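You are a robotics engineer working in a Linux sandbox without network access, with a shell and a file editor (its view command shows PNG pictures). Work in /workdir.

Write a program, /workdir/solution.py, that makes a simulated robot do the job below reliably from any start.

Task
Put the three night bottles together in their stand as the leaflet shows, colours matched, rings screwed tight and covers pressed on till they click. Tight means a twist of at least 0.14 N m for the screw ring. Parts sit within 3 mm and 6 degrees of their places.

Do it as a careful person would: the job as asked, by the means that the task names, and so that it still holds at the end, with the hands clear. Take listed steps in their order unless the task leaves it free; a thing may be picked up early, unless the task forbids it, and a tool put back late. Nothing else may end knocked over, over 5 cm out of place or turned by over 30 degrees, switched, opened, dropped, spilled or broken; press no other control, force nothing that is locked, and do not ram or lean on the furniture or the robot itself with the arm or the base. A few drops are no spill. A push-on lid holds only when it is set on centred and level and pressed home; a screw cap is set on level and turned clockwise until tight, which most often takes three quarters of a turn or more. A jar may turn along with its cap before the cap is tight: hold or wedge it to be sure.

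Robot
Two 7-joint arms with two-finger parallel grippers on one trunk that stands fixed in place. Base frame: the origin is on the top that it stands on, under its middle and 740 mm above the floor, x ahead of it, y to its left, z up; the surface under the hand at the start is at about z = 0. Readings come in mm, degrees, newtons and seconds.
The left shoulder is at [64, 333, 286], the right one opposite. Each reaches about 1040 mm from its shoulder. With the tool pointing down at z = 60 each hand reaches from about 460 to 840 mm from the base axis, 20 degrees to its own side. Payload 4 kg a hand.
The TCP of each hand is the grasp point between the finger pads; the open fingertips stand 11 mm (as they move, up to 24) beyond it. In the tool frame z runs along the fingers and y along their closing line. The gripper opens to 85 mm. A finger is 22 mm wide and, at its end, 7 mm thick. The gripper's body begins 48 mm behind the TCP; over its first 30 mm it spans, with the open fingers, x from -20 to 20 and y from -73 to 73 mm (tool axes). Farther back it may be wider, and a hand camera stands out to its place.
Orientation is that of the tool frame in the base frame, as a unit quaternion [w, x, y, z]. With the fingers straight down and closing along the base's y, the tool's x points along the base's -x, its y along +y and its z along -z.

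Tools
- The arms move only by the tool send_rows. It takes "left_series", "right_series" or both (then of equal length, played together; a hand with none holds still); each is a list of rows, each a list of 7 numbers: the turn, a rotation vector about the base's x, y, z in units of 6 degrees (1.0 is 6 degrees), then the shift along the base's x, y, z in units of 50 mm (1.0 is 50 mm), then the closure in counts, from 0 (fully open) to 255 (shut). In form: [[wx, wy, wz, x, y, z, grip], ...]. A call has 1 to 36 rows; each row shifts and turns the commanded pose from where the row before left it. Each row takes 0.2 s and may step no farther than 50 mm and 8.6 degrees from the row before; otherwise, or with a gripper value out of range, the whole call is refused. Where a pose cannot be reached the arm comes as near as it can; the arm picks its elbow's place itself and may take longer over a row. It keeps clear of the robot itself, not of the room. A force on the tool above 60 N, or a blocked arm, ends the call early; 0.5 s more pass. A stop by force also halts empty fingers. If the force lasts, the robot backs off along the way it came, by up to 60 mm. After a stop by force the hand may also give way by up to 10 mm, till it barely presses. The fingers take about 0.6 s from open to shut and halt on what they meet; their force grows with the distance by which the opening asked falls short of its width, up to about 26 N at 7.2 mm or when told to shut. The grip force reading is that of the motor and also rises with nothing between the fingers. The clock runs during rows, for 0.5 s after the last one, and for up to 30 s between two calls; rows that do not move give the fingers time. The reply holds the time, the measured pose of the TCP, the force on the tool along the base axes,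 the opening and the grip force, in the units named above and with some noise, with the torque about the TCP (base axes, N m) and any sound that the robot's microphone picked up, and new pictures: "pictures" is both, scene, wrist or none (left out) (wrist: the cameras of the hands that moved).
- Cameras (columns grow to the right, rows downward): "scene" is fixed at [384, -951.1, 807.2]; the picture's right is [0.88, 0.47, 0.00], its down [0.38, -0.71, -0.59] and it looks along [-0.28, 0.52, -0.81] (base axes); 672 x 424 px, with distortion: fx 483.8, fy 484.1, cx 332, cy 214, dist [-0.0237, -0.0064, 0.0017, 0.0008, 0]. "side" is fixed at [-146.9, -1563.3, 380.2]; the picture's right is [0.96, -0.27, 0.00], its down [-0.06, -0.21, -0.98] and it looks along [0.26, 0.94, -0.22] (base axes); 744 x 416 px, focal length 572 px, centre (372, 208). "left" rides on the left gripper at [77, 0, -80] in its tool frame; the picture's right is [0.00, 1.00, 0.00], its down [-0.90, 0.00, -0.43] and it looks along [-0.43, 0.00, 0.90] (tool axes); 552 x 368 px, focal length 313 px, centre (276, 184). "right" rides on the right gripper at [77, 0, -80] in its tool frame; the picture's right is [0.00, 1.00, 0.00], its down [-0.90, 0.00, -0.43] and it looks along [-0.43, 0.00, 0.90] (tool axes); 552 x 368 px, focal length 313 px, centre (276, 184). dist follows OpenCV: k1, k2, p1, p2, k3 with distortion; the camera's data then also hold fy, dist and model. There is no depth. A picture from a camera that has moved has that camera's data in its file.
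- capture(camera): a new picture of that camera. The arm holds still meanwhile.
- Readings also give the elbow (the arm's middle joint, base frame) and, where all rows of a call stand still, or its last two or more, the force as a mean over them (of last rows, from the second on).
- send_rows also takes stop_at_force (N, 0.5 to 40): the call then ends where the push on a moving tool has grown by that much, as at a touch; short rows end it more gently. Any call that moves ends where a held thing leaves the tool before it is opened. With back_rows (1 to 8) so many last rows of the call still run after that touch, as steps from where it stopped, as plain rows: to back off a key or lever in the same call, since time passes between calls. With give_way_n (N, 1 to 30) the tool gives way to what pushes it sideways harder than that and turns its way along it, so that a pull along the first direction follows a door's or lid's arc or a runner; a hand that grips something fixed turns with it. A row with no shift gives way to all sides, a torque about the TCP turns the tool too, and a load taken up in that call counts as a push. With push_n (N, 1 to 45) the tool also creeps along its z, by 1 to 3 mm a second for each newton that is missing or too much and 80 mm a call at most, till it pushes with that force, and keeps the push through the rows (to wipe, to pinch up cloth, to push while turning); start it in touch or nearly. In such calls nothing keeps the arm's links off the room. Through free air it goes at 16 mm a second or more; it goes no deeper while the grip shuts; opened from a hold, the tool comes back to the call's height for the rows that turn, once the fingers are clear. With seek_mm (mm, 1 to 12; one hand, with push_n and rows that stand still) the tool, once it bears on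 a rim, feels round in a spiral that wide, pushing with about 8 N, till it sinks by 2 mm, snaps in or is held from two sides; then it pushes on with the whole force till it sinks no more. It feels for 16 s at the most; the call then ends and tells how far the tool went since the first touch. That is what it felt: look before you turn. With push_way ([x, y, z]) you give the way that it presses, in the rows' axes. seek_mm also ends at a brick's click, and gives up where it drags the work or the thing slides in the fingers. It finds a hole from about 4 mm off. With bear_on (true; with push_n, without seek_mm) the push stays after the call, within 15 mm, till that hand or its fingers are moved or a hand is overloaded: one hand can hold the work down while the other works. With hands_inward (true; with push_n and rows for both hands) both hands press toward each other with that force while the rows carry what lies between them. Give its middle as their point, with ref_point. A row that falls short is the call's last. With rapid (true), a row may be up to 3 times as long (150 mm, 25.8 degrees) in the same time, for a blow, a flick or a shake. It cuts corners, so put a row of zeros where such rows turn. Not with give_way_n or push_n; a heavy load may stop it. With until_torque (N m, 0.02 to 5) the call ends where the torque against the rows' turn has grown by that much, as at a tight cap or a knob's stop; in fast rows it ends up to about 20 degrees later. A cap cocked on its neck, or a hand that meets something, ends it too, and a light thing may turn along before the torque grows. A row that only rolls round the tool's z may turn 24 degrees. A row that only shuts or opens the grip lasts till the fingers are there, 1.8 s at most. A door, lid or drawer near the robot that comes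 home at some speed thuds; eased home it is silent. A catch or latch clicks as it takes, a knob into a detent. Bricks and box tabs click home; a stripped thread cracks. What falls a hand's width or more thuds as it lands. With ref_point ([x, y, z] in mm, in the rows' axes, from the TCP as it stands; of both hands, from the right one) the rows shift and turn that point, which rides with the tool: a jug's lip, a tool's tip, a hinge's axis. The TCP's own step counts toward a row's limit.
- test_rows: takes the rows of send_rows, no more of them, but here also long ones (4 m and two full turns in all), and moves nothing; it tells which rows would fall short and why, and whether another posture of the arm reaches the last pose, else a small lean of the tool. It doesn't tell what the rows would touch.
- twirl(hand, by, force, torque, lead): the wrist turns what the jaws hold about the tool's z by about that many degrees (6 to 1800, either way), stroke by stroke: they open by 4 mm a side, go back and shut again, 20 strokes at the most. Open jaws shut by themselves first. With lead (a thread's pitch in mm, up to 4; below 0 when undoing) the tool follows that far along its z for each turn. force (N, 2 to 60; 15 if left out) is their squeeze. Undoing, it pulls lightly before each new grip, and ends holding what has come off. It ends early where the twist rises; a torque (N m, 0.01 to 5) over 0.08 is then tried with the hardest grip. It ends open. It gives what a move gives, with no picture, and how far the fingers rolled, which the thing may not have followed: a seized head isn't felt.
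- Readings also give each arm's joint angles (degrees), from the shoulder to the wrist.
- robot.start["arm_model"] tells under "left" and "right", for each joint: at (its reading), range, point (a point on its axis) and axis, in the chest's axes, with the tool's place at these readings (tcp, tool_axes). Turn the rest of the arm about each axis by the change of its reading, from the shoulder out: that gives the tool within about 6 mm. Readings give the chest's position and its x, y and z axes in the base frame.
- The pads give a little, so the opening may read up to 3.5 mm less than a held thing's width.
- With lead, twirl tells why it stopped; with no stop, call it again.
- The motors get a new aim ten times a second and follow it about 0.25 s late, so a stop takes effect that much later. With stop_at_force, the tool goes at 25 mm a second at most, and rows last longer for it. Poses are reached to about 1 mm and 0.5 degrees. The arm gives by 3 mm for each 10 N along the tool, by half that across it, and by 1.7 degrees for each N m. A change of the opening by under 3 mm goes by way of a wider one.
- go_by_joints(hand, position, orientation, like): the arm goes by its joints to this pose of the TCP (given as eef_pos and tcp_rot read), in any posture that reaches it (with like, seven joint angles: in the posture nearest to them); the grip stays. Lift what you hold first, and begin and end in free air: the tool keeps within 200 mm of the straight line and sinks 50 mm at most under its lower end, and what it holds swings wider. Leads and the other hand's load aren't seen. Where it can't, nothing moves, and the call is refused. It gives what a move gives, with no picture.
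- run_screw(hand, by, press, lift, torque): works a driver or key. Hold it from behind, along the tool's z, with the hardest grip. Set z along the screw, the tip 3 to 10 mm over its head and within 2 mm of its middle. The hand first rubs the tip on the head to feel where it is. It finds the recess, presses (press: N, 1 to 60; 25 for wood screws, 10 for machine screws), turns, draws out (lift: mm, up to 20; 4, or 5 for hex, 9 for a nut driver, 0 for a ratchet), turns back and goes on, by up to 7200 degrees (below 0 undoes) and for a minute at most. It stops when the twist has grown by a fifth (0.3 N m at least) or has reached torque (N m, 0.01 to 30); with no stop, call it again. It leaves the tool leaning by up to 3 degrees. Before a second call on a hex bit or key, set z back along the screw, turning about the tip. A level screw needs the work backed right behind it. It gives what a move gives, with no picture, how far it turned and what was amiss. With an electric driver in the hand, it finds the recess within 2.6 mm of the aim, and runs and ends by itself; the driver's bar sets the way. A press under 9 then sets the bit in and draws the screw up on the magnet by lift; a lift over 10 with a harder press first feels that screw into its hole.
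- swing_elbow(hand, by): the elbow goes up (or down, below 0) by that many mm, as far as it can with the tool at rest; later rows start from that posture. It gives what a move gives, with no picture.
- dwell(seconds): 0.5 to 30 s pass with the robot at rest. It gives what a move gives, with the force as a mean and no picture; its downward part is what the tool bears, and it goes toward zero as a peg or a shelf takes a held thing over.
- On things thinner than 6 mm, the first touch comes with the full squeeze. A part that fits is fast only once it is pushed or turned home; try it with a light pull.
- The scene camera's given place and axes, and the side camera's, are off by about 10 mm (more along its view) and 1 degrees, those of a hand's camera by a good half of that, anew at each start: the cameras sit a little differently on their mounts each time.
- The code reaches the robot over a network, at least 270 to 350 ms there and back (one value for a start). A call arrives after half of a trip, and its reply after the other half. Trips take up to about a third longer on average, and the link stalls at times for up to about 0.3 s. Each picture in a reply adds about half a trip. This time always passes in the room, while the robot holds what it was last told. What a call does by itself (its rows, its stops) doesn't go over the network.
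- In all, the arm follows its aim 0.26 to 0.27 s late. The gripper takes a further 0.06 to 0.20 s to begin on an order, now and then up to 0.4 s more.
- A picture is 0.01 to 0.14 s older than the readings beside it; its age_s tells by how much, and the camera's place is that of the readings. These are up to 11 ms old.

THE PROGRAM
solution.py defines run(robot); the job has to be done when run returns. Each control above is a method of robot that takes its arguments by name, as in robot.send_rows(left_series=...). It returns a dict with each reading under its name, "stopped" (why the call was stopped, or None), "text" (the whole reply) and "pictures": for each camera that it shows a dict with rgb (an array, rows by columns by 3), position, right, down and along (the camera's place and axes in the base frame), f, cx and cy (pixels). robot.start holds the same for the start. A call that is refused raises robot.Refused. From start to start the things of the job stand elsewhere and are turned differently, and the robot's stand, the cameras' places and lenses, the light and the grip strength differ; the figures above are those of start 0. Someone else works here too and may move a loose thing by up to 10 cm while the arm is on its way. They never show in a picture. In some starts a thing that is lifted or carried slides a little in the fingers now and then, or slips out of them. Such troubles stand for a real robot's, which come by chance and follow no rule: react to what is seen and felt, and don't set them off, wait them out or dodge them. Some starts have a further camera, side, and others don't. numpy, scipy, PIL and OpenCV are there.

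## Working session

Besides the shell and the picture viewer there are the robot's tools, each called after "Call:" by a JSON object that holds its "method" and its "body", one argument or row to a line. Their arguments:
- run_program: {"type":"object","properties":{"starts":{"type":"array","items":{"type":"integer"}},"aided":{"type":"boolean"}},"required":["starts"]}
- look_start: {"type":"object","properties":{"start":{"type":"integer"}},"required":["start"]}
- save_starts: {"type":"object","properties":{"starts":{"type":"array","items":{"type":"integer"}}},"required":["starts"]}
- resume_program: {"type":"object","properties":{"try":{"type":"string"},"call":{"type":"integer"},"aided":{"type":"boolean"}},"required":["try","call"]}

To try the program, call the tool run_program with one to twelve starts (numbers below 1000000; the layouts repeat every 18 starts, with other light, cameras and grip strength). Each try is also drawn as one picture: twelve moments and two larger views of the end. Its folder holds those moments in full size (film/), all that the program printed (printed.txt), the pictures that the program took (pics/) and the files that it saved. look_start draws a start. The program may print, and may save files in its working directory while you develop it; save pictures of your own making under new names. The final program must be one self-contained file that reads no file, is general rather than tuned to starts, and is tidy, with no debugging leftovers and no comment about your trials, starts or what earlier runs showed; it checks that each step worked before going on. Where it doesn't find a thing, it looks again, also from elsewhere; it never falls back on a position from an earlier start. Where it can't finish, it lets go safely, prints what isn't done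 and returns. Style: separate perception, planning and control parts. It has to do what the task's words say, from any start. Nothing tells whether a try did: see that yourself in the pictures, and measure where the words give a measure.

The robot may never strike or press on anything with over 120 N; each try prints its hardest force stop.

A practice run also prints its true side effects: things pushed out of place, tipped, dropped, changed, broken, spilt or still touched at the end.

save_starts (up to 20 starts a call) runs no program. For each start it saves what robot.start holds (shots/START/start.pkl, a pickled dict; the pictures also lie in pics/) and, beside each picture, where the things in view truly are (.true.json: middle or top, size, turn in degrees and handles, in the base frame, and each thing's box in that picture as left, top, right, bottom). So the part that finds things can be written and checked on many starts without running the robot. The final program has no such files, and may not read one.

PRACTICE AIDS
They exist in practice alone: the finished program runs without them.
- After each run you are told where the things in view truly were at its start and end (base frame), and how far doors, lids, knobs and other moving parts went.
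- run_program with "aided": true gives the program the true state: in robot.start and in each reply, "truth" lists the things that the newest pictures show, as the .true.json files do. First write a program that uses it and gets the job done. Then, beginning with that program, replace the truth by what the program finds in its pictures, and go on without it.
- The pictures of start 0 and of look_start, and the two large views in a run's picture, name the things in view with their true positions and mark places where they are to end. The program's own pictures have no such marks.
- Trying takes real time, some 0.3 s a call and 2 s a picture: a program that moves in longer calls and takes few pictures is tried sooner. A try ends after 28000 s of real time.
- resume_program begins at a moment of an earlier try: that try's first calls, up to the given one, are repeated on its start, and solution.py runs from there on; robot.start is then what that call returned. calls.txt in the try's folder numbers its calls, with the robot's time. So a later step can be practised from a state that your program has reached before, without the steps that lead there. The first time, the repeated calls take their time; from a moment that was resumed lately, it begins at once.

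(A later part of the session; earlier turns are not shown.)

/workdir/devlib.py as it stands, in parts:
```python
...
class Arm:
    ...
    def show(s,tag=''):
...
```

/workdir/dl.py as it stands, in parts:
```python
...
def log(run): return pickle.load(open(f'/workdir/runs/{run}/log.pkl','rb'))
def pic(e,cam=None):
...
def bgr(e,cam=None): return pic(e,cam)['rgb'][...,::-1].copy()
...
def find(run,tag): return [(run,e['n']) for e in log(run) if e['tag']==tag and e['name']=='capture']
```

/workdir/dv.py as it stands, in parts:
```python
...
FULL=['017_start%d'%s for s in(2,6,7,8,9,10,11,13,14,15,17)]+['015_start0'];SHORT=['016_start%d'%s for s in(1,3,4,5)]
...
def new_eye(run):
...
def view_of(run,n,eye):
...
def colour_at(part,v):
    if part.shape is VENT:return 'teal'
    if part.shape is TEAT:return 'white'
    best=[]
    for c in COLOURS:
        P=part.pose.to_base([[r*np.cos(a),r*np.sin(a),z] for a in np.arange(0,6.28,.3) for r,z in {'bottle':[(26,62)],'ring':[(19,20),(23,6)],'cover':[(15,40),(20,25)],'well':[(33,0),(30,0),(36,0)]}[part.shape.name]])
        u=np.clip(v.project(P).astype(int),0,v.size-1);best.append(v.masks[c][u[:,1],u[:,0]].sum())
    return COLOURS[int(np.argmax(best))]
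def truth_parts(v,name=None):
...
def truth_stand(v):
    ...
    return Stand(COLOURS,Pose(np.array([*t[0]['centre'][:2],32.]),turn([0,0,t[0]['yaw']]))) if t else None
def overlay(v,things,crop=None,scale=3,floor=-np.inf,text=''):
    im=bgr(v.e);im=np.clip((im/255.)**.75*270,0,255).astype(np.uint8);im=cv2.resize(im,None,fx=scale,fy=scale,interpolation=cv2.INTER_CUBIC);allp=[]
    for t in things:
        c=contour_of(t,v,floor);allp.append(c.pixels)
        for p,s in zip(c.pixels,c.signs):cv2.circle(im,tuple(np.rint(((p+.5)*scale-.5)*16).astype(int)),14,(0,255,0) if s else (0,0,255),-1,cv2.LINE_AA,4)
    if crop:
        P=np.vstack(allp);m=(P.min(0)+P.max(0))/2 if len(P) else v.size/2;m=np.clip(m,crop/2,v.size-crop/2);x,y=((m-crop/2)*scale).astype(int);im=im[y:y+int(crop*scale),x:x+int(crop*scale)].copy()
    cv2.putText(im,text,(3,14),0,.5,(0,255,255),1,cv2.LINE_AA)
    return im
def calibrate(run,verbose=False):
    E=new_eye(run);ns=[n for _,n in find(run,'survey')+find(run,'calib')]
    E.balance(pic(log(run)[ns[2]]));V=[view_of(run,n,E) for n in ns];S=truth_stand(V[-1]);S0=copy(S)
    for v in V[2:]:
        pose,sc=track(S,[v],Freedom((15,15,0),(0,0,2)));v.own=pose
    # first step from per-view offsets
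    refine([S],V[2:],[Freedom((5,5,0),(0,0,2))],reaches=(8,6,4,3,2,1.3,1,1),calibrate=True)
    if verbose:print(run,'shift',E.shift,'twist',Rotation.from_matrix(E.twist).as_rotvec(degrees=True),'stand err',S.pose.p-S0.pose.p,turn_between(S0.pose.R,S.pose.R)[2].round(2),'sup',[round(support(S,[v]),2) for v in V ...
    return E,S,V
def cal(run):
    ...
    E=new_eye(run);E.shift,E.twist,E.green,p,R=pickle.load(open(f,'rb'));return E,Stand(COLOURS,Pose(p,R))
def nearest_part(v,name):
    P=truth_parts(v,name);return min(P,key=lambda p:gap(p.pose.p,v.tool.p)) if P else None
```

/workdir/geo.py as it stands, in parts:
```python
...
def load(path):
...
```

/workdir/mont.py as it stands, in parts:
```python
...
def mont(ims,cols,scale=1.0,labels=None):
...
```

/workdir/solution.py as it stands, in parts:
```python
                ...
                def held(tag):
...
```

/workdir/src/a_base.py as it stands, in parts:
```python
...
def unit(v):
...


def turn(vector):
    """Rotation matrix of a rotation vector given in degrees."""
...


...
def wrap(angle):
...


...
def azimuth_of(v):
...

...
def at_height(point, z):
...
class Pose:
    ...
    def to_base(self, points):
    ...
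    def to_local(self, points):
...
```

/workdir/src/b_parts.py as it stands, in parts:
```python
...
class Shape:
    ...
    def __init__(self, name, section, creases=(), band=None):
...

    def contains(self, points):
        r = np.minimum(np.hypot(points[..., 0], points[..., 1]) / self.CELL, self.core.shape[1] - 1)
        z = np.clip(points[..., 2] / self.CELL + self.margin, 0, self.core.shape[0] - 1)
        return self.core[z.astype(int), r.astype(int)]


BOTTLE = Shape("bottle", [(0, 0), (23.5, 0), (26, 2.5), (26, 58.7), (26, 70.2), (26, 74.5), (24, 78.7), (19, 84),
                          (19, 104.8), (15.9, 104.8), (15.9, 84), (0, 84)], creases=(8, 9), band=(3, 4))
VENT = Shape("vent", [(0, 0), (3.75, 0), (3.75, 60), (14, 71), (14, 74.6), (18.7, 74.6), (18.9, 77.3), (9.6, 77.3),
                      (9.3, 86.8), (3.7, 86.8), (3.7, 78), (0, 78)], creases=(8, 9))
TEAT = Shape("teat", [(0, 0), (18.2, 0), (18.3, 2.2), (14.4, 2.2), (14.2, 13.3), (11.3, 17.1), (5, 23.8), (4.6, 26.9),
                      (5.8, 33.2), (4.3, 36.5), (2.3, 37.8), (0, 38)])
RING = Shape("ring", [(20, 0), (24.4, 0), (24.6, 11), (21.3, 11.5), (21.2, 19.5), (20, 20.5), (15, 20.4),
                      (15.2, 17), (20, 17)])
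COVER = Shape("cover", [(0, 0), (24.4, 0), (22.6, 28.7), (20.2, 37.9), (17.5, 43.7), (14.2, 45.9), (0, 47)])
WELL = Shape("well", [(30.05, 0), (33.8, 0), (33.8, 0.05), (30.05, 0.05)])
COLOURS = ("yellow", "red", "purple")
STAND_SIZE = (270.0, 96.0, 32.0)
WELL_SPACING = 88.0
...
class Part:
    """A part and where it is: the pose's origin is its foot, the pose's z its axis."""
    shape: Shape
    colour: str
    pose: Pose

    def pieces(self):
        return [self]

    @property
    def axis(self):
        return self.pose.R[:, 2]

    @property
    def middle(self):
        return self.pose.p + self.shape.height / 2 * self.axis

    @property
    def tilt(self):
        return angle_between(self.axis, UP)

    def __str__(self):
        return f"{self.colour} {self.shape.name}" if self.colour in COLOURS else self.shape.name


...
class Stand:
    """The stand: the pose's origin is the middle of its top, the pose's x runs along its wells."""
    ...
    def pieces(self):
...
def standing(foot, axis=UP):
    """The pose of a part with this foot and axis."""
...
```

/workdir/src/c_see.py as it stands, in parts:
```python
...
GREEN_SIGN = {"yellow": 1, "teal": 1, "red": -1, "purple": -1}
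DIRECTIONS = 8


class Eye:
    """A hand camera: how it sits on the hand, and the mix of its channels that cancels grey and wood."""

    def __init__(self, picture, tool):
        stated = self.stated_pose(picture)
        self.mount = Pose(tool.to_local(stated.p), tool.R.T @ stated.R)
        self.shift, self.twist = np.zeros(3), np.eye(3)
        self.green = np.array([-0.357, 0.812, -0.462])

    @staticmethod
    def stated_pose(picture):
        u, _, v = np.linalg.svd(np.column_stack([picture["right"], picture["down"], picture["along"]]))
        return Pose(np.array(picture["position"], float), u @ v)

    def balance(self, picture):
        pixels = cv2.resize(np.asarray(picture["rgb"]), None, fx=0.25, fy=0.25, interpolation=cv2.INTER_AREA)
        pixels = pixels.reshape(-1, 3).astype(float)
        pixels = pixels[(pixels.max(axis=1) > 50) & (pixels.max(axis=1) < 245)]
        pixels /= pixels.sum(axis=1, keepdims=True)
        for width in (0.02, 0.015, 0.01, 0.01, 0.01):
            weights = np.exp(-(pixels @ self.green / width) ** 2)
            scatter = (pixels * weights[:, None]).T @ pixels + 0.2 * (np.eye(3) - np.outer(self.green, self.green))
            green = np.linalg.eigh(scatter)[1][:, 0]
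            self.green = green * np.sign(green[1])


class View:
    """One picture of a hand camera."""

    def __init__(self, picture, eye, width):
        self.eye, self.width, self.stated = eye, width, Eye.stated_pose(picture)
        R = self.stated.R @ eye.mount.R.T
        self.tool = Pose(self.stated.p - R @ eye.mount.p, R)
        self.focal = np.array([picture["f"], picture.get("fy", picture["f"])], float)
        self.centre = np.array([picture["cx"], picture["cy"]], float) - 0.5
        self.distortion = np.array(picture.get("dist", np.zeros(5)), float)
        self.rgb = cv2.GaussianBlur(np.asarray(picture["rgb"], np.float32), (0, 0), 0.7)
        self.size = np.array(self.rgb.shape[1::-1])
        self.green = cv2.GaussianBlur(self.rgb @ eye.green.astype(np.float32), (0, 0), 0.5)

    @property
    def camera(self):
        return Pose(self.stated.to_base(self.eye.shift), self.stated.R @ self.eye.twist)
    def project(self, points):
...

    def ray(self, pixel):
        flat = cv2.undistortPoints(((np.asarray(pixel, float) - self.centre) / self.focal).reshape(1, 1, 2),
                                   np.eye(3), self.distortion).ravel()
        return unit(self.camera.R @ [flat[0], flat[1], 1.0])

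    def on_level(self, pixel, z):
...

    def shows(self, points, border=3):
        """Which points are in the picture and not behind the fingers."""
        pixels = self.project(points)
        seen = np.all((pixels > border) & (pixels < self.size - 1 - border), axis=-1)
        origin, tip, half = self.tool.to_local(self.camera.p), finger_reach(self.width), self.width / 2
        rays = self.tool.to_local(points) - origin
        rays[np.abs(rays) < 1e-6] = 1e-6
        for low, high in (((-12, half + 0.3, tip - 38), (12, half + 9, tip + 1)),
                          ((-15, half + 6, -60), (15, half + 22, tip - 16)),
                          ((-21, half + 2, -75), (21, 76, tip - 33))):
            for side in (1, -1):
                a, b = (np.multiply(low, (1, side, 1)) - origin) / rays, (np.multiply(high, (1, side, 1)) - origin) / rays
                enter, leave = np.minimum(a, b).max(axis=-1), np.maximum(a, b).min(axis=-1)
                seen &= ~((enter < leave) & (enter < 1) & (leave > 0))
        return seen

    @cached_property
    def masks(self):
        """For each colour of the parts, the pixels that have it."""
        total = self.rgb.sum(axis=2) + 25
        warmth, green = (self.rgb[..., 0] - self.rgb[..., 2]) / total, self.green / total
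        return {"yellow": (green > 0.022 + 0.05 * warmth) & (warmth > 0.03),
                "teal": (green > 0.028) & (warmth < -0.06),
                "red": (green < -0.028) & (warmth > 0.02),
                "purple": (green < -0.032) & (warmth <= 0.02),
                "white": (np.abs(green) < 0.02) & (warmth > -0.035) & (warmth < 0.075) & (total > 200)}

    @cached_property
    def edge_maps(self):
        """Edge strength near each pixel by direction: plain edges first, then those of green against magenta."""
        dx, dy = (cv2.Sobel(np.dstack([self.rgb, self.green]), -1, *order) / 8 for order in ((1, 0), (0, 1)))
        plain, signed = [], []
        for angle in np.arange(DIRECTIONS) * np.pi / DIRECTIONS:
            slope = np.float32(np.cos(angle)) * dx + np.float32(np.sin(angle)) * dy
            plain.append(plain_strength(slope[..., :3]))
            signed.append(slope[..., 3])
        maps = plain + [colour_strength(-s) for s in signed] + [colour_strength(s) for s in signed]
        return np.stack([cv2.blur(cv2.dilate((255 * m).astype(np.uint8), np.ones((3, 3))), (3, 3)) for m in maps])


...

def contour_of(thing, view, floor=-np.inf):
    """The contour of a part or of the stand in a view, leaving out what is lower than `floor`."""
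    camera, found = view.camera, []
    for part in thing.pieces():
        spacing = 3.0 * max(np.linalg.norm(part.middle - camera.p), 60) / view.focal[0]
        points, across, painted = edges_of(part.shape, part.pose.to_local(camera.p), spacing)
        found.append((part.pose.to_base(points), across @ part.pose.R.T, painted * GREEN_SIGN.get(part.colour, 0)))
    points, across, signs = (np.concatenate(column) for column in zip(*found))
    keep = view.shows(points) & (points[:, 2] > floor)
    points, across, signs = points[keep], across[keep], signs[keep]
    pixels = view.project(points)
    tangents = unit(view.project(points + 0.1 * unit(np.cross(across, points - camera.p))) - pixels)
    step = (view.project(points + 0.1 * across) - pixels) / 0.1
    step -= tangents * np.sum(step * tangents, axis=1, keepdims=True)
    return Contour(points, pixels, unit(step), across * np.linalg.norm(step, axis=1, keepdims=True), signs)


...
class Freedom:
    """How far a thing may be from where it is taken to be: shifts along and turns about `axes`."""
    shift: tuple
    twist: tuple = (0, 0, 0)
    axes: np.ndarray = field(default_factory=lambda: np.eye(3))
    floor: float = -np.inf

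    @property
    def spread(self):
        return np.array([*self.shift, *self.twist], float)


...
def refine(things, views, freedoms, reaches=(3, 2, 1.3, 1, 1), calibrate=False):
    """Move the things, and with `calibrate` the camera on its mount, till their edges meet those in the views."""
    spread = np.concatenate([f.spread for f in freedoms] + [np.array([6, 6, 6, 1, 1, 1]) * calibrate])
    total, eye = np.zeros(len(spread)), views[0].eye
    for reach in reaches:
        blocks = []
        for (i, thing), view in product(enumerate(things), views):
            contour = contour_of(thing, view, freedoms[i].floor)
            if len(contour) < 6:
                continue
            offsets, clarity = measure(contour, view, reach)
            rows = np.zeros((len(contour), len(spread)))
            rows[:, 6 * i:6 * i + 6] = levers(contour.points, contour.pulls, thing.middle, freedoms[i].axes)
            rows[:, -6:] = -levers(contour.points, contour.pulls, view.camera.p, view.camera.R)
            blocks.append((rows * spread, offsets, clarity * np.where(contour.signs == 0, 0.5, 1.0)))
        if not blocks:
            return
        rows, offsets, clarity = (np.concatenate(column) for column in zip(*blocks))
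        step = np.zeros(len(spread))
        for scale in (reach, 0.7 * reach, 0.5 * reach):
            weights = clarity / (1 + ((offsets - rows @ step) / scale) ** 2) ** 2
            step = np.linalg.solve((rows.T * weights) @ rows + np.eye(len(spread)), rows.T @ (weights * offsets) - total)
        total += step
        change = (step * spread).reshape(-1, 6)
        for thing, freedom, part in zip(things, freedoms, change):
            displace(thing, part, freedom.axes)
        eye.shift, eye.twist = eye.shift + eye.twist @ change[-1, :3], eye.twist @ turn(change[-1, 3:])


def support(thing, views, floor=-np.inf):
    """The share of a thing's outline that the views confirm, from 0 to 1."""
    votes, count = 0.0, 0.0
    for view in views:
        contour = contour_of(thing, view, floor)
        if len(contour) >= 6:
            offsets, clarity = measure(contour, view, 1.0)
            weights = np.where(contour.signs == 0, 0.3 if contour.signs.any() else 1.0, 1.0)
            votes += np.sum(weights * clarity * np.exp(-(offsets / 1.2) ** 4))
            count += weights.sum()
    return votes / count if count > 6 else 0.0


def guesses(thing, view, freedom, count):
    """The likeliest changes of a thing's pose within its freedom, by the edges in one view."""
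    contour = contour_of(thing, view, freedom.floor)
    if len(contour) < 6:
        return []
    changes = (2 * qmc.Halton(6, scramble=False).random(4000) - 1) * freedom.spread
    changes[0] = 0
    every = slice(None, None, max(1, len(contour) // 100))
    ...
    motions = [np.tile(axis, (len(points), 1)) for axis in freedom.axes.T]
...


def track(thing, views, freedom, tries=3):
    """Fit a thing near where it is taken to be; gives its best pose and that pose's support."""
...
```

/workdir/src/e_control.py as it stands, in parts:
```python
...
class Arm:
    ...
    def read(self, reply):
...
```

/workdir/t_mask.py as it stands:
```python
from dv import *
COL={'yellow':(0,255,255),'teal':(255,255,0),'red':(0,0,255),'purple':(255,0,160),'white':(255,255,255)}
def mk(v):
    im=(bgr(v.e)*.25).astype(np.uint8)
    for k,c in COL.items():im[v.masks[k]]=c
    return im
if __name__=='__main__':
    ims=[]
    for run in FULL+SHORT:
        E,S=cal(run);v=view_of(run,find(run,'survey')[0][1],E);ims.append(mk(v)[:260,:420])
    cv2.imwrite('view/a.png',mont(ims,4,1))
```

```bash
cd /workdir && python3 - <<'E'
s=open('src/b_parts.py').read()
s=s.replace('''    def contains(self, points):''','''    @cached_property
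    def marks(self):
        """Points that show the shape's colour: (toward the viewer, sideways, along the axis from the middle)."""
        lengths = np.hypot(*self.sides.T) * (self.section[:, 0] + self.sides[:, 0] / 2 > 0.1)
        angles = np.radians(wrap(137.5 * np.arange(72)))
        if self.band:
            lengths, angles = lengths * (np.arange(len(lengths)) == self.band[0]), 0.4 * angles
        at = np.interp((np.arange(72) + 0.5) / 72 * lengths.sum(), np.append(0, lengths.cumsum()), range(len(lengths) + 1))
        i = at.astype(int)
        r, z = (self.section[i] + (at - i)[:, None] * self.sides[i] - min(1.5, self.height) * self.normals[i]).T
        return np.column_stack([r * np.cos(angles), r * np.sin(angles), z - self.height / 2])

    @cached_property
    def blanks(self):
        """Points just outside the coloured part's outline when it is seen from above, in the axes of `marks`."""
        angles = np.radians(np.arange(-180, 180, 15))
        z = np.interp(np.cos(angles), [-0.3, 0.3], [self.marks[:, 2].max() + 2, self.marks[:, 2].min() - 2])
        return np.column_stack([(self.radius + 4.5) * np.cos(angles), (self.radius + 4.5) * np.sin(angles), z])

    def contains(self, points):''')
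s=s.replace('''    def __str__(self):
        return f"{self.colour}''','''    @property
    def skin(self):
        """Points all over the part's surface."""
        return self.pose.to_base([(r * np.cos(a), r * np.sin(a), z) for r, z in self.shape.section
                                  for a in np.radians(np.arange(0, 360, 15))])

    def hides(self, points, eye):
        """Which of the points lie behind this part, seen from `eye`."""
        depths = np.linalg.norm(self.middle - eye) + np.arange(-0.6, 0.6, 0.03) * max(self.shape.height, 50)
        on_the_way = eye + depths[:, None, None] * unit(points - eye)
        nearer = depths[:, None] < np.linalg.norm(points - eye, axis=1)
        return (self.shape.contains(self.pose.to_local(on_the_way)) & nearer).any(axis=0)

    def __str__(self):
        return f"{self.colour}''')
open('src/b_parts.py','w').write(s)
s=open('src/c_see.py').read()
s=s.replace('''    """A hand camera: how it sits on the hand, and the mix of its channels that cancels grey and wood."""''','''    """A hand camera: how it sits on the hand, the mix of its channels that cancels grey and wood,
    and how warm and bright white looks to it."""''')
s=s.replace('''        self.green = np.array([-0.357, 0.812, -0.462])
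''','''        self.green = np.array([-0.357, 0.812, -0.462])
        self.white_warmth, self.white_brightness = 0.0, 700.0
''')
s=s.replace('''            self.green = green * np.sign(green[1])
''','''            self.green = green * np.sign(green[1])

    def take_white(self, view, points):
        x, y = np.rint(view.project(points[view.shows(points)])).astype(int).T
        self.white_warmth, self.white_brightness = np.median(view.warmth[y, x]), np.median(view.brightness[y, x])
''')
s=s.replace('''        self.green = cv2.GaussianBlur(self.rgb @ eye.green.astype(np.float32), (0, 0), 0.5)
''','''        self.green = cv2.GaussianBlur(self.rgb @ eye.green.astype(np.float32), (0, 0), 0.5)
        self.brightness = self.rgb.sum(axis=2) + 25
        self.warmth = (self.rgb[..., 0] - self.rgb[..., 2]) / self.brightness
''')
a=s.index('    def ray(self');b=s.index('    def shows(')
s=s[:a]+'''    def on_level(self, pixels, z):
        """The points at height z that these pixels show."""
        flat = cv2.undistortPoints(((pixels - self.centre) / self.focal).reshape(-1, 1, 2), np.eye(3), self.distortion)
        rays = np.column_stack([flat[:, 0], np.ones(len(flat))]) @ self.camera.R.T
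        return self.camera.p + rays * ((z - self.camera.p[2]) / np.minimum(rays[:, 2], -1e-3))[:, None]

'''+s[b:]
a=s.index('    @cached_property\n    def masks');b=s.index('    @cached_property\n    def edge_maps')
s=s[:a]+'''    def mask(self, colour, known=()):
        """The pixels that have a colour, less those where known parts of that colour are."""
        warmth, green = self.warmth - self.eye.white_warmth, self.green / self.brightness
        plain = (np.abs(green) < 0.02) & (self.brightness > 0.3 * self.eye.white_brightness)
        mask = {"yellow": (green > 0.022 + 0.05 * warmth) & (warmth > 0.04),
                "teal": (green > 0.028) & (warmth < -0.05),
                "red": (green < -0.028) & (warmth > 0.03),
                "purple": (green < -0.032) & (warmth <= 0.03),
                "white": plain & (warmth > -0.018) & (warmth < 0.065),
                "wood": plain & (warmth > 0.09)}[colour].astype(np.uint8)
        for part in known:
            if part.colour == colour or (colour == "white" and part.shape is BOTTLE):
                hull = cv2.convexHull(np.rint(self.project(part.skin)).astype(np.int32))
                cv2.polylines(cv2.fillConvexPoly(mask, hull, 0), [hull], True, 0, 5)
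        return mask

'''+s[b:]
s=s.replace('''    def __init__(self, picture, eye, width):
        self.eye, self.width, self.stated = eye, width, Eye.stated_pose(picture)
''','''    def __init__(self, picture, eye, width):
        self.eye, self.width, self.stated, self.held = eye, width, Eye.stated_pose(picture), None
''')
s=s.replace('''    """One picture of a hand camera."""''','''    """One picture of a hand camera; `held` is the part in the fingers, once it has been measured."""''')
s=s.replace('''def contour_of(thing, view, floor=-np.inf):
    """The contour of a part or of the stand in a view, leaving out what is lower than `floor`."""''','''def contour_of(thing, view, heights=ALL_HEIGHTS):
    """The contour of a part or of the stand in a view, as far as it lies between two heights."""''')
s=s.replace('''    keep = view.shows(points) & (points[:, 2] > floor)
''','''    keep = view.shows(points) & (points[:, 2] > heights[0]) & (points[:, 2] < heights[1])
    if view.held is not None:
        keep &= ~view.held.hides(points, camera.p)
''')
s=s.replace('DIRECTIONS = 8\n','DIRECTIONS = 8\nALL_HEIGHTS = (-np.inf, np.inf)\n')
s=s.replace('    floor: float = -np.inf','    heights: tuple = ALL_HEIGHTS').replace('freedoms[i].floor','freedoms[i].heights').replace('freedom.floor','freedom.heights')
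s=s.replace('def support(thing, views, floor=-np.inf)','def support(thing, views, heights=ALL_HEIGHTS)').replace('contour_of(thing, view, floor)','contour_of(thing, view, heights)')
s=s.replace('''    """How far a thing may be from where it is taken to be: shifts along and turns about `axes`."""''','''    """How far a thing may be from where it is taken to be, as shifts along and turns about `axes`,
    and the heights between which it can be seen."""''')
open('src/c_see.py','w').write(s)
E
cat > src/c_tfind.py <<'E'


# ======================================================================================
# Perception: finding things
# ======================================================================================

def likeness(shape, middles, axes, view, mask, lowest=0.0):
    """How well a colour mask matches the shape, above `lowest` on its axis, in each of many poses."""
    sight = unit(view.camera.p - middles)
    side = unit(np.cross(axes, sight + 1e-6))
    near = np.cross(side, axes)
    soft = cv2.blur(mask.astype(np.float32), (3, 3))

    def share(spots, toward):
        spots = np.column_stack([spots[:, :2], np.maximum(spots[:, 2], lowest - shape.height / 2)])
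        at = np.rint(view.project(middles[:, None] + spots @ np.stack([toward, side, axes], axis=1))).astype(int)
        inside = np.all((at >= 0) & (at < view.size), axis=-1)
        at = np.clip(at, 0, view.size - 1)
        return (soft[at[..., 1], at[..., 0]] * inside).mean(axis=1)

    marks = shape.marks[shape.marks[:, 2] + shape.height / 2 > lowest - 1]
    return share(marks, near) - share(shape.blanks, near * np.sign(np.sum(sight * axes, axis=1, keepdims=True)))


def peaks(scores, points, spacing, least, most):
    """Indices of the best scores, with their points at least `spacing` apart."""
    scores, found = scores.copy(), []
    while len(found) < most and scores.max() > least:
        found.append(scores.argmax())
        scores[np.linalg.norm(points - points[found[-1]], axis=1) < spacing] = -1
    return found


def showing(part, views):
    return [view for view in views if view.shows(part.skin).mean() > 0.8]


def credit(part, views, known=(), heights=ALL_HEIGHTS):
    """How sure the views make it that the part is there: by its edges and by its colour, from 0 to 1."""
    lowest = max(heights[0] - part.pose.p[2], 0.0)
    colour = [likeness(part.shape, part.middle[None], part.axis[None], view, view.mask(part.colour, known), lowest)[0]
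              for view in views]
    return np.sqrt(support(part, views, heights) * max(np.mean(colour), 0.0)) if views else 0.0


def upright_parts(shape, colour, views, level, known=(), heights=ALL_HEIGHTS):
    """Parts of one kind that stand with their foot near a level, as (credit, part) pairs."""
    found, lowest = [], max(heights[0] - level, 0.0)
    painted = level + np.maximum(shape.marks[:, 2] + shape.height / 2, lowest).mean()
    for view in views:
        mask = view.mask(colour, known)
        size = shape.radius * view.focal[0] / max(view.camera.p[2] - painted, 80)
        stride = max(2, int(size / 10))
        busy = cv2.blur(mask.astype(np.float32), (2 * int(size) + 1,) * 2)[::stride, ::stride]
        pixels = np.argwhere((busy > 0.03) & (busy < 0.97))[:, ::-1] * stride
        if not len(pixels):
            continue
        middles = view.on_level(pixels, painted) + (level + shape.height / 2 - painted) * UP
        scores = likeness(shape, middles, np.tile(UP, (len(middles), 1)), view, mask, lowest)
        for i in peaks(scores, middles, shape.radius, 0.4, 5):
            part = Part(shape, colour, standing(at_height(middles[i], level)))
            if all(gap(part.middle, other.middle) > 8 for sure, other in found if sure > 0.6):
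                part.pose = track(part, [view], Freedom((8, 8, 0), heights=heights), 2)[0]
                seen = showing(part, views)
                if len(seen) > 1:
                    refine([part], seen, [Freedom((3, 3, 2), heights=heights)])
                found.append((credit(part, seen, known, heights), part))
    return found


def find_stand(views):
    """The stand, by the three coloured rims of its wells; None where no view shows them."""
    best, most = None, 0.0
    for view in views:
        rims = [[(sure, part) for sure, part in upright_parts(WELL, colour, [view], STAND_SIZE[2]) if sure > 0.3]
                for colour in COLOURS]
        for trio in product(*rims):
            for first, middle, last in permutations(part for _, part in trio):
                a, b, c = first.pose.p, middle.pose.p, last.pose.p
                sure = sum(sure for sure, _ in trio) - np.linalg.norm(view.project(b) / view.size - 0.5)
                if abs(gap(a, c) / 2 - WELL_SPACING) < 10 and gap((a + c) / 2, b) < 8 and sure > most:
                    pose = Pose((a + b + c) / 3, turn([0, 0, azimuth_of(c - a)]))
                    best, most = Stand((first.colour, middle.colour, last.colour), pose), sure
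    return best


def calibrate(stand, views):
    """Find how the camera sits on the hand, from views of the stand from several sides; tells if it worked."""
    refine([stand], views, [Freedom((5, 5, 0), (0, 0, 2))], reaches=(8, 6, 4, 3, 2, 1.3, 1, 1), calibrate=True)
    top = stand.pose.to_base([(x, y, 0) for x in range(-120, 121, 8) for y in (-41, 41)])
    views[0].eye.take_white(views[0], top)
    return min(support(stand, [view]) for view in views) > 0.45


def fallen_parts(shape, colour, views, known, allowed):
    """Likely poses of a part that may lie any way round, at places that `allowed` accepts; the best first."""
    masks = [cv2.morphologyEx(view.mask(colour, known), cv2.MORPH_OPEN, np.ones((3, 3))) for view in views]
    dice, seeds = np.random.default_rng(0), [np.zeros((0, 3))]
    for view, mask in zip(views, masks):
        pixels = np.argwhere(mask & (cv2.blur(mask.astype(np.float32), (61, 61)) < 0.9))[:, ::-1]
        if len(pixels) > 20:
            seeds.append(view.on_level(dice.choice(pixels, 4000), 10 + 150 * dice.random(4000) ** 3))
    seeds = np.vstack(seeds)
    seeds = seeds[allowed(seeds)]
    if not len(seeds):
        return []

    def rate(middles, axes):
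        inside = np.array([view.shows(middles, 25) for view in views])
        scores = np.array([likeness(shape, middles, axes, view, mask) for view, mask in zip(views, masks)])
        above_ground = middles[:, 2] > shape.height / 2 * np.abs(axes[:, 2]) - 4
        return (scores * inside).sum(axis=0) / (inside.sum(axis=0) + 0.2) * above_ground * allowed(middles)

    axes = unit(dice.normal(size=seeds.shape))
    middles = seeds - axes * dice.choice(shape.marks[:, 2], (len(seeds), 1)) + dice.normal(0, shape.radius / 2, seeds.shape)
    for spread, keep in ((6.0, 60), (4.0, 40), (2.5, 24), (1.5, 16), (1.0, 8)):
        best = peaks(rate(middles, axes), np.hstack([middles, 25 * axes]), 14, 0.15, keep)
        middles, axes = (np.repeat(values[best], 60, axis=0) for values in (middles, axes))
        if not best:
            return []
        jolt = spread * (np.arange(len(axes)) % 60 > 0)[:, None]
        middles = middles + jolt * dice.normal(size=axes.shape)
        axes = unit(axes + 0.035 * jolt * dice.normal(size=axes.shape))
    best = peaks(rate(middles, axes), np.hstack([middles, 25 * axes]), 14, 0.3, 8)
    return [Part(shape, colour, standing(middles[i] - shape.height / 2 * axes[i], axes[i])) for i in best]


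def pin_down(guessed, views, known):
    """The best fit to close views that starts from any of these guesses or their reverse: (credit, part)."""
    results = [(0.0, None)]
    for guess, sign in product(guessed, (1, -1)):
        pivot = guess.middle + guess.shape.marks[:, 2].mean() * guess.axis
        part = Part(guess.shape, guess.colour, standing(pivot + sign * (guess.pose.p - pivot), sign * guess.axis))
        seen = showing(part, views)
        if len(seen) > 1:
            for _ in range(2):
                part.pose = track(part, seen, Freedom((4, 4, 4), (12, 12, 0), part.pose.R), 1)[0]
            results.append((credit(part, seen, known), part))
    return max(results, key=lambda result: result[0])


def leaflet_edge(views, beyond):
    """The two ends of the lower edge of the white sheet that stands farther out than x = `beyond`, or None."""
    points = []
    for view in views:
        sheet = cv2.morphologyEx(view.mask("white") & (view.brightness > 0.55 * view.eye.white_brightness),
                                 cv2.MORPH_OPEN, np.ones((5, 5)))
        count, labels, stats, _ = cv2.connectedComponentsWithStats(sheet)
        for label in np.flatnonzero(stats[1:, cv2.CC_STAT_AREA] > 1500) + 1:
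            ground = view.on_level(np.argwhere(labels == label)[::3, ::-1], 0.0)
            if ground[:, 0].min() > beyond:
                points.append(ground[ground[:, 0] < ground[:, 0].min() + 200, :2])
    if not points:
        return None
    hull = cv2.approxPolyDP(cv2.convexHull(np.vstack(points).astype(np.float32)), 6.0, True)[:, 0]
    ends = max(zip(hull, np.roll(hull, -1, axis=0)), key=lambda ends: ends[0][1] - ends[1][1])
    return [at_height(end, 0.0) for end in ends]
E
python3 - <<'E'
s=open('/workdir/dv.py').read()
s=s.replace("v.masks[c]","v.mask(c)").replace('floor=-np.inf,text','floor=ALL_HEIGHTS,text')
a=s.index('def calibrate(run');b=s.index('def nearest_part')
s=s[:a]+'''def cal(run,verbose=False):
    f=f'/workdir/view/cal_{run}.pkl'
    if not os.path.exists(f) or verbose:
        E=new_eye(run);ns=[n for _,n in find(run,'survey')+find(run,'calib')]
        E.balance(pic(log(run)[ns[2]]));V=[view_of(run,n,E) for n in ns];S0=truth_stand(V[-1]);t0=time.time()
        S=find_stand(V[:3]);t1=time.time();p0=S.pose.p;ok=calibrate(S,V[2:])
        if verbose:print(run,ok,S.colours,'rough',p0-S0.pose.p,'err',S.pose.p-S0.pose.p,'shift',E.shift,round(t1-t0,1),round(E.white_warmth,3))
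        pickle.dump((E.shift,E.twist,E.green,E.white_warmth,E.white_brightness,S.colours,S.pose.p,S.pose.R),open(f,'wb'))
    E=new_eye(run);E.shift,E.twist,E.green,E.white_warmth,E.white_brightness,cs,p,R=pickle.load(open(f,'rb'));return E,Stand(cs,Pose(p,R))
'''+s[b:]
open('/workdir/dv.py','w').write(s)
E
cat > t_find.py <<'E'
from dv import *
import sys
for run in (FULL+SHORT)[int(sys.argv[1])::2]:
    E,S=cal(run,True);V=[view_of(run,n,E) for _,n in find(run,'survey')]
    T={}
    for v in V:
        for p in truth_parts(v):T[tuple(p.t['centre'])]=p
    t0=time.time();out=''
    for shape,cols,level,h in((BOTTLE,COLOURS,4,ALL_HEIGHTS),(VENT,['teal'],11,(85,999)),(TEAT,['white'],4,ALL_HEIGHTS),(RING,COLOURS,4,ALL_HEIGHTS),(COVER,COLOURS,4,ALL_HEIGHTS)):
        good=[];bad=[0];err=[0]
        for c in cols:
            for sure,p in upright_parts(shape,c,V,level,S.pieces(),h):
                d=min([np.linalg.norm(q.pose.p-p.pose.p) for q in T.values() if q.shape is shape])
                (good if d<6 else bad).append(sure)
                if d<6:err.append(d)
        out+=f' | {shape.name} {len(good)} {min(good,default=0):.2f}>{max(bad):.2f} e{max(err):.1f}'
    print('   ',out,round(time.time()-t0,1))
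E
export OMP_NUM_THREADS=1 OPENBLAS_NUM_THREADS=1; python3 t_find.py 0 > view/o1.txt 2>&1 & python3 t_find.py 1 > view/o2.txt 2>&1; wait; cat view/o1.txt view/o2.txt
```

```text
017_start2 True ('yellow', 'red', 'purple') rough [ 7.92  7.26  0.  ] err [-0.35 -0.02  0.  ] shift [ 1.96  5.85 -4.52] 1.1 -0.01
     | bottle 3 0.68>0.35 e1.1 | vent 4 0.39>0.00 e6.0 | teat 4 0.91>0.41 e1.2 | ring 3 0.88>0.57 e1.0 | cover 3 0.70>0.59 e1.6 6.8
Traceback (most recent call last):
  File "/workdir/t_find.py", line 4, in <module>
    E,S=cal(run,True);V=[view_of(run,n,E) for _,n in find(run,'survey')]
        ~~~^^^^^^^^^^
  File "/workdir/dv.py", line 48, in cal
    S=find_stand(V[:3]);t1=time.time();p0=S.pose.p;ok=calibrate(S,V[2:])
                                          ^^^^^^
AttributeError: 'NoneType' object has no attribute 'pose'
017_start6 True ('yellow', 'red', 'purple') rough [-2.97 -3.79  0.  ] err [ 0.31 -0.67  0.  ] shift [-1.75  0.06 -0.64] 1.0 -0.018
     | bottle 3 0.67>0.41 e1.1 | vent 3 0.78>0.35 e1.1 | teat 3 0.91>0.48 e1.0 | ring 3 0.89>0.51 e0.9 | cover 4 0.68>0.63 e1.9 6.6
017_start8 True ('yellow', 'red', 'purple') rough [ 4.3  -3.04  0.  ] err [ 0.76  0.08  0.  ] shift [-1.41  1.83 -2.86] 1.0 -0.013
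     | bottle 3 0.67>0.39 e1.2 | vent 3 0.73>0.33 e1.0 | teat 3 0.92>0.57 e0.8 | ring 3 0.89>0.52 e1.0 | cover 5 0.70>0.64 e1.5 5.8
017_start10 True ('yellow', 'red', 'purple') rough [ 6.7  -1.62  0.  ] err [ 1.1   0.06  0.  ] shift [-1.    2.5   2.42] 1.0 -0.024
     | bottle 3 0.63>0.39 e1.1 | vent 3 0.77>0.42 e0.9 | teat 5 0.93>0.44 e1.7 | ring 3 0.90>0.54 e1.2 | cover 3 0.76>0.66 e1.2 6.1
017_start13 True ('yellow', 'red', 'purple') rough [-5.28  1.88  0.  ] err [ 0.4  -0.94  0.  ] shift [ 4.06 -2.37  9.22] 1.2 -0.015
     | bottle 3 0.75>0.41 e1.3 | vent 3 0.80>0.29 e0.9 | teat 5 0.92>0.41 e1.5 | ring 3 0.90>0.51 e0.7 | cover 4 0.71>0.64 e1.2 5.8
Traceback (most recent call last):
  File "/workdir/t_find.py", line 4, in <module>
    E,S=cal(run,True);V=[view_of(run,n,E) for _,n in find(run,'survey')]
        ~~~^^^^^^^^^^
  File "/workdir/dv.py", line 48, in cal
    S=find_stand(V[:3]);t1=time.time();p0=S.pose.p;ok=calibrate(S,V[2:])
                                          ^^^^^^
AttributeError: 'NoneType' object has no attribute 'pose'
```

```bash
cd /workdir && cat > t_fs.py <<'E'
from dv import *
from t_mask import mk
ims=[]
for run in('017_start7','017_start15','017_start11','017_start2'):
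    E=new_eye(run);ns=[n for _,n in find(run,'survey')];E.balance(pic(log(run)[ns[2]]));v=view_of(run,ns[2],E)
    print(run,E.green,[[(round(float(s),2),p.pose.p.round().tolist()) for s,p in upright_parts(WELL,c,[v],32)] for c in COLOURS])
    S=truth_stand(v);P=np.vstack([p.pose.to_base([[32*np.cos(a),32*np.sin(a),0] for a in np.arange(0,6.28,.2)]) for p in S.pieces()])
    ims+= [cv2.resize(bgr(v.e)[100:230,150:400],None,fx=2,fy=2),cv2.resize(mk(v)[100:230,150:400],None,fx=2,fy=2)]
cv2.imwrite('view/a.png',mont(ims,4,1))
E
sed -i 's/v.masks\[k\]/v.mask(k)>0/' t_mask.py; python3 t_fs.py
```

```text
017_start7 [-0.36  0.81 -0.47] [[(0.0, [202.0, -184.0, 32.0])], [], [(0.24, [268.0, -49.0, 32.0]), (0.31, [201.0, -114.0, 32.0])]]
017_start15 [-0.34  0.81 -0.48] [[(0.0, [191.0, -683.0, 32.0])], [], [(0.22, [243.0, -542.0, 32.0])]]
017_start11 [-0.35  0.81 -0.47] [[(0.0, [185.0, -697.0, 32.0])], [(0.64, [196.0, -342.0, 32.0]), (0.24, [177.0, -552.0, 32.0])], [(0.76, [216.0, -427.0, 32.0]), (0.21, [244.0, -555.0, 32.0]), (0.33, [180.0, -626.0, 32.0])]]
017_start2 [-0.35  0.81 -0.47] [[(0.69, [215.0, -249.0, 32.0]), (0.0, [227.0, -676.0, 32.0])], [(0.65, [199.0, -334.0, 32.0])], [(0.64, [183.0, -418.0, 32.0]), (0.24, [293.0, -541.0, 32.0])]]
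```

View /workdir/view/a.png

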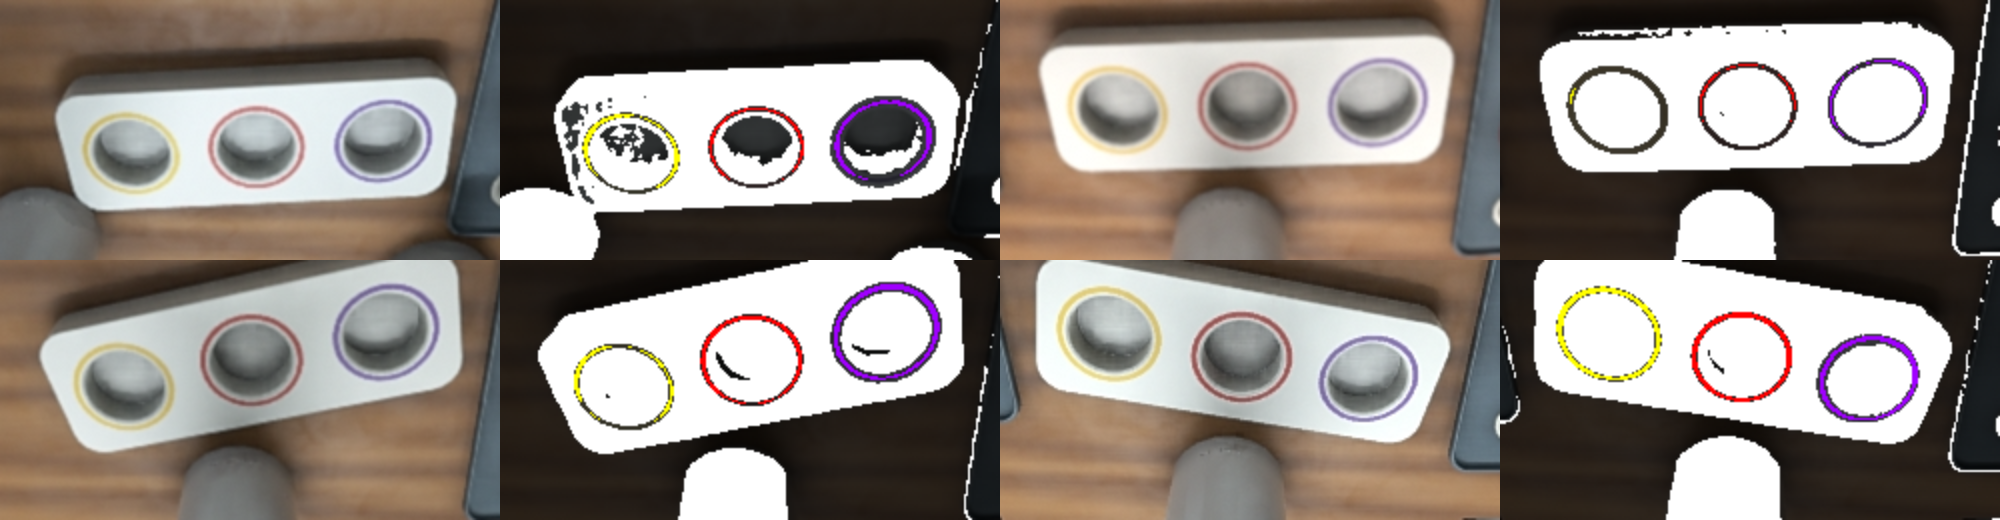

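```bash
cd /workdir && python3 - <<'E'
s=open('src/c_see.py').read()
s=s.replace('''    def mask(self, colour, known=()):
        """The pixels that have a colour, less those where known parts of that colour are."""
        warmth, green = self.warmth - self.eye.white_warmth, self.green / self.brightness
''','''    def mask(self, colour, known=(), thin=False):
        """The pixels that have a colour, less those where known parts of that colour are.

        With `thin`, local contrast is raised first, for lines that the lens has washed out.
        """
        warmth, green = self.warmth - self.eye.white_warmth, self.green / self.brightness
        if thin:
            warmth, green = (3.5 * layer - 2.5 * cv2.blur(layer, (9, 9)) for layer in (warmth, green))
''')
open('src/c_see.py','w').write(s)
s=open('src/c_tfind.py').read()
s=s.replace('''    colour = [likeness(part.shape, part.middle[None], part.axis[None], view, view.mask(part.colour, known), lowest)[0]
              for view in views]''','''    colour = [likeness(part.shape, part.middle[None], part.axis[None], view,
                       view.mask(part.colour, known, part.shape is WELL), lowest)[0] for view in views]''')
s=s.replace("        mask = view.mask(colour, known)\n        size","        mask = view.mask(colour, known, shape is WELL)\n        size")
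open('src/c_tfind.py','w').write(s)
E
export OMP_NUM_THREADS=1 OPENBLAS_NUM_THREADS=1; python3 t_fs.py; python3 t_find.py 0 > view/o1.txt 2>&1 & python3 t_find.py 1 > view/o2.txt 2>&1; wait; cat view/o1.txt view/o2.txt | sed "s/('yellow', 'red', 'purple')//"
```

```text
017_start7 [-0.36  0.81 -0.47] [[(0.8, [154.0, 239.0, 32.0]), (0.0, [201.0, -185.0, 32.0])], [(0.75, [159.0, 152.0, 32.0])], [(0.79, [164.0, 66.0, 32.0]), (0.32, [201.0, -114.0, 32.0]), (0.24, [268.0, -49.0, 32.0])]]
017_start15 [-0.34  0.81 -0.48] [[(0.67, [188.0, -255.0, 32.0])], [(0.66, [191.0, -341.0, 32.0])], [(0.69, [194.0, -426.0, 32.0]), (0.21, [243.0, -542.0, 32.0])]]
017_start11 [-0.35  0.81 -0.47] [[(0.82, [176.0, -256.0, 32.0]), (0.0, [185.0, -697.0, 32.0])], [(0.81, [196.0, -342.0, 32.0])], [(0.86, [216.0, -427.0, 32.0]), (0.22, [244.0, -555.0, 32.0]), (0.3, [180.0, -626.0, 32.0])]]
017_start2 [-0.35  0.81 -0.47] [[(0.8, [215.0, -249.0, 32.0])], [(0.73, [199.0, -334.0, 32.0])], [(0.73, [183.0, -418.0, 32.0]), (0.24, [293.0, -541.0, 32.0])]]
017_start2 True  rough [ 7.92  7.26  0.  ] err [-0.35 -0.02  0.  ] shift [ 1.96  5.85 -4.52] 1.7 -0.01
     | bottle 3 0.68>0.35 e1.1 | vent 4 0.39>0.00 e6.0 | teat 4 0.91>0.41 e1.2 | ring 3 0.88>0.57 e1.0 | cover 3 0.70>0.59 e1.6 9.2
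017_start7 True  rough [-1.86 -3.5   0.  ] err [-0.91 -0.86  0.  ] shift [-2.32 -3.28 -6.05] 1.9 -0.015
     | bottle 4 0.49>0.34 e1.0 | vent 3 0.83>0.32 e1.0 | teat 3 0.90>0.50 e2.2 | ring 3 0.85>0.53 e2.3 | cover 4 0.67>0.59 e2.6 8.0
017_start9 True  rough [ 3.94  0.11  0.  ] err [-0.1  -0.06  0.  ] shift [ -1.08   4.26 -14.79] 1.4 -0.026
     | bottle 3 0.75>0.36 e1.6 | vent 3 0.71>0.27 e1.3 | teat 3 0.92>0.61 e1.4 | ring 3 0.87>0.56 e1.4 | cover 3 0.71>0.58 e1.6 5.4
017_start11 True  rough [ 1.07  1.45  0.  ] err [ 0.07  1.34  0.  ] shift [ 1.4   0.95  0.95] 1.3 -0.01
     | bottle 4 0.52>0.36 e1.7 | vent 3 0.81>0.30 e1.6 | teat 3 0.91>0.46 e1.6 | ring 3 0.87>0.50 e1.2 | cover 4 0.69>0.64 e1.5 5.6
017_start14 True  rough [-2.15 -2.65  0.  ] err [ 0.48 -0.06  0.  ] shift [ 2.55 -0.56 -9.05] 1.3 -0.041
     | bottle 3 0.69>0.34 e0.6 | vent 6 0.56>0.25 e2.2 | teat 3 0.92>0.52 e1.3 | ring 3 0.86>0.53 e1.2 | cover 3 0.67>0.61 e1.8 9.7
017_start17 True  rough [ 2.38 -6.22  0.  ] err [-0.76  0.47  0.  ] shift [-6.19  1.65  5.26] 2.0 0.001
     | bottle 4 0.52>0.39 e1.2 | vent 3 0.87>0.34 e1.5 | teat 3 0.90>0.64 e0.9 | ring 3 0.85>0.54 e1.2 | cover 3 0.65>0.59 e1.1 9.9
016_start1 True  rough [ 9.22  0.41  0.  ] err [-0.56  0.8   0.  ] shift [-1.13  5.24  4.74] 2.2 -0.01
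     | bottle 3 0.69>0.38 e1.3 | vent 4 0.61>0.28 e2.3 | teat 4 0.92>0.51 e1.8 | ring 3 0.88>0.56 e2.1 | cover 3 0.74>0.59 e1.7 10.5
016_start4 True  rough [ 1.94 -4.57  0.  ] err [ 0.61 -0.31  0.  ] shift [-4.8  -0.1  14.29] 2.3 -0.025
     | bottle 4 0.55>0.37 e0.9 | vent 3 0.85>0.00 e1.1 | teat 3 0.89>0.43 e0.9 | ring 3 0.84>0.52 e1.3 | cover 3 0.65>0.59 e1.3 10.9
017_start6 True  rough [-2.97 -3.79  0.  ] err [ 0.31 -0.67  0.  ] shift [-1.75  0.06 -0.64] 1.9 -0.018
     | bottle 3 0.67>0.41 e1.1 | vent 3 0.78>0.35 e1.1 | teat 3 0.91>0.48 e1.0 | ring 3 0.89>0.51 e0.9 | cover 4 0.68>0.63 e1.9 8.7
017_start8 True  rough [ 4.3  -3.04  0.  ] err [ 0.76  0.08  0.  ] shift [-1.41  1.83 -2.86] 1.8 -0.013
     | bottle 3 0.67>0.39 e1.2 | vent 3 0.73>0.33 e1.0 | teat 3 0.92>0.57 e0.8 | ring 3 0.89>0.52 e1.0 | cover 5 0.70>0.64 e1.5 8.4
017_start10 True  rough [ 6.7  -1.63  0.  ] err [ 1.09  0.06  0.  ] shift [-1.    2.5   2.42] 1.4 -0.024
     | bottle 3 0.63>0.39 e1.1 | vent 4 0.42>0.21 e6.0 | teat 5 0.93>0.46 e1.7 | ring 3 0.89>0.54 e1.2 | cover 3 0.76>0.65 e1.2 5.7
017_start13 True  rough [-5.28  1.88  0.  ] err [ 0.4  -0.94  0.  ] shift [ 4.06 -2.37  9.22] 1.3 -0.015
     | bottle 3 0.75>0.41 e1.3 | vent 3 0.80>0.29 e0.9 | teat 5 0.92>0.41 e1.5 | ring 3 0.90>0.51 e0.7 | cover 4 0.71>0.64 e1.2 5.6
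017_start15 True  rough [-2.75  4.58  0.  ] err [-0.56  1.3   0.  ] shift [  0.     0.1  -11.56] 1.1 0.01
     | bottle 3 0.65>0.32 e1.3 | vent 4 0.67>0.00 e1.9 | teat 3 0.89>0.48 e2.0 | ring 3 0.84>0.51 e2.2 | cover 3 0.65>0.44 e2.2 10.4
015_start0 True  rough [-1.01  1.03  0.  ] err [-0.02 -1.16  0.  ] shift [-1.77  2.17 -5.81] 2.4 -0.022
     | bottle 3 0.63>0.40 e1.0 | vent 3 0.79>0.36 e1.0 | teat 3 0.91>0.46 e1.8 | ring 3 0.87>0.52 e1.8 | cover 3 0.64>0.60 e1.8 11.3
016_start3 True  rough [-4.37  1.56  0.  ] err [ 0.09  0.89  0.  ] shift [-0.84 -4.57  1.03] 2.4 -0.016
     | bottle 3 0.69>0.41 e0.9 | vent 3 0.87>0.30 e1.1 | teat 3 0.94>0.46 e0.8 | ring 3 0.90>0.53 e0.6 | cover 3 0.75>0.67 e0.8 10.9
016_start5 True  rough [-2.52 -2.66  0.  ] err [ 0.96  0.7   0.  ] shift [-6.26 -1.35 -0.86] 2.5 -0.019
     | bottle 3 0.68>0.36 e0.8 | vent 3 0.74>0.32 e1.0 | teat 3 0.91>0.45 e1.3 | ring 3 0.86>0.50 e1.1 | cover 4 0.71>0.63 e1.4 10.9
```

```bash
cd /workdir && cat > t_fall.py <<'E'
from dv import *
ims=[]
for run,ns in(('017_start2',(125,127)),('017_start8',(125,127))):
    E,S=cal(run);V=[view_of(run,n,E) for n in ns]
    known=S.pieces()+[p for v in V for p in truth_parts(v) if p.t['tilt']<5]
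    print([t for t in V[0].e['reply']['truth'] if t.get('tilt',0)>5],[v.tool.p for v in V])
    t0=time.time();G=fallen_parts(VENT,'teal',V,known,lambda p:(p[:,0]<450)&(p[:,0]>-30));t1=time.time()
    for g in G[:3]:print('  ',g.middle,g.axis,g.tilt)
    sure,p=pin_down(G[:4],V,known);print(sure,p and (p.middle,p.tilt),t1-t0,time.time()-t1)
    for v in V:ims.append(overlay(v,[p or G[0]],160,2.5))
for run in FULL[:12]:
    E,S=cal(run);V=[view_of(run,n,E) for _,n in find(run,'survey')];e=leaflet_edge(V,S.middle[0]+60)
    print(run,e and np.round(e)[:,:2].tolist(),max(p.middle[0] for p in truth_parts(V[0],'cover')))
cv2.imwrite('view/a.png',mont(ims,4,1))
E
python3 t_fall.py
```

```text
[{'name': 'vent tube', 'centre': [219.0, -637.0, 29.0], 'size': [38.0, 38.0, 87.0], 'yaw': -145.0, 'tilt': 100, 'foot_top_z': [-5.0, 62.0]}] [array([ 300.08, -420.1 ,  330.47]), array([ 300.42, -341.34,  330.13])]
   [ 220.34 -641.9    24.82] [ 0.42 -0.81 -0.42] 114.6650223674888
   [ 222.04 -633.84   34.99] [ 0.56 -0.79 -0.25] 104.38695186275703
   [ 214.02 -646.51   16.89] [ 0.65 -0.75 -0.16] 98.9839976665092
0.8207119207619886 (array([ 218.91, -638.12,   28.59]), 104.63817031176211) 0.7446126937866211 1.6621754169464111
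[{'name': 'vent tube', 'centre': [278.0, -487.0, 12.0], 'size': [38.0, 38.0, 87.0], 'yaw': -123.0, 'tilt': 79, 'foot_top_z': [-18.0, 43.0]}] [array([ 301.74, -348.38,  329.71]), array([ 302.6 , -316.8 ,  329.26])]
   [ 280.2  -483.1    18.96] [ 0.84 -0.39  0.38] 67.47797834684276
   [ 281.82 -484.82   17.48] [ 0.61 -0.67 -0.43] 115.41177761088868
   [ 275.88 -489.71    1.91] [ 0.78 -0.62 -0.1 ] 95.96184626545397
0.8511531925860945 (array([ 277.64, -486.26,   11.11]), 81.93683522200483) 0.7120342254638672 1.6447596549987793
017_start2 None 280.0
017_start6 [[369.0, -326.0], [316.0, -735.0]] 244.0
017_start7 None 257.0
017_start8 [[337.0, -278.0], [365.0, -444.0]] 248.0
017_start9 None 281.0
017_start10 None 233.0
017_start11 [[361.0, -340.0], [302.0, -605.0]] 234.0
017_start13 None 244.0
017_start14 [[373.0, -438.0], [337.0, -622.0]] 256.0
017_start15 [[361.0, -267.0], [350.0, -668.0]] 247.0
017_start17 [[336.0, -312.0], [361.0, -559.0]] 263.0
015_start0 None 272.0
```

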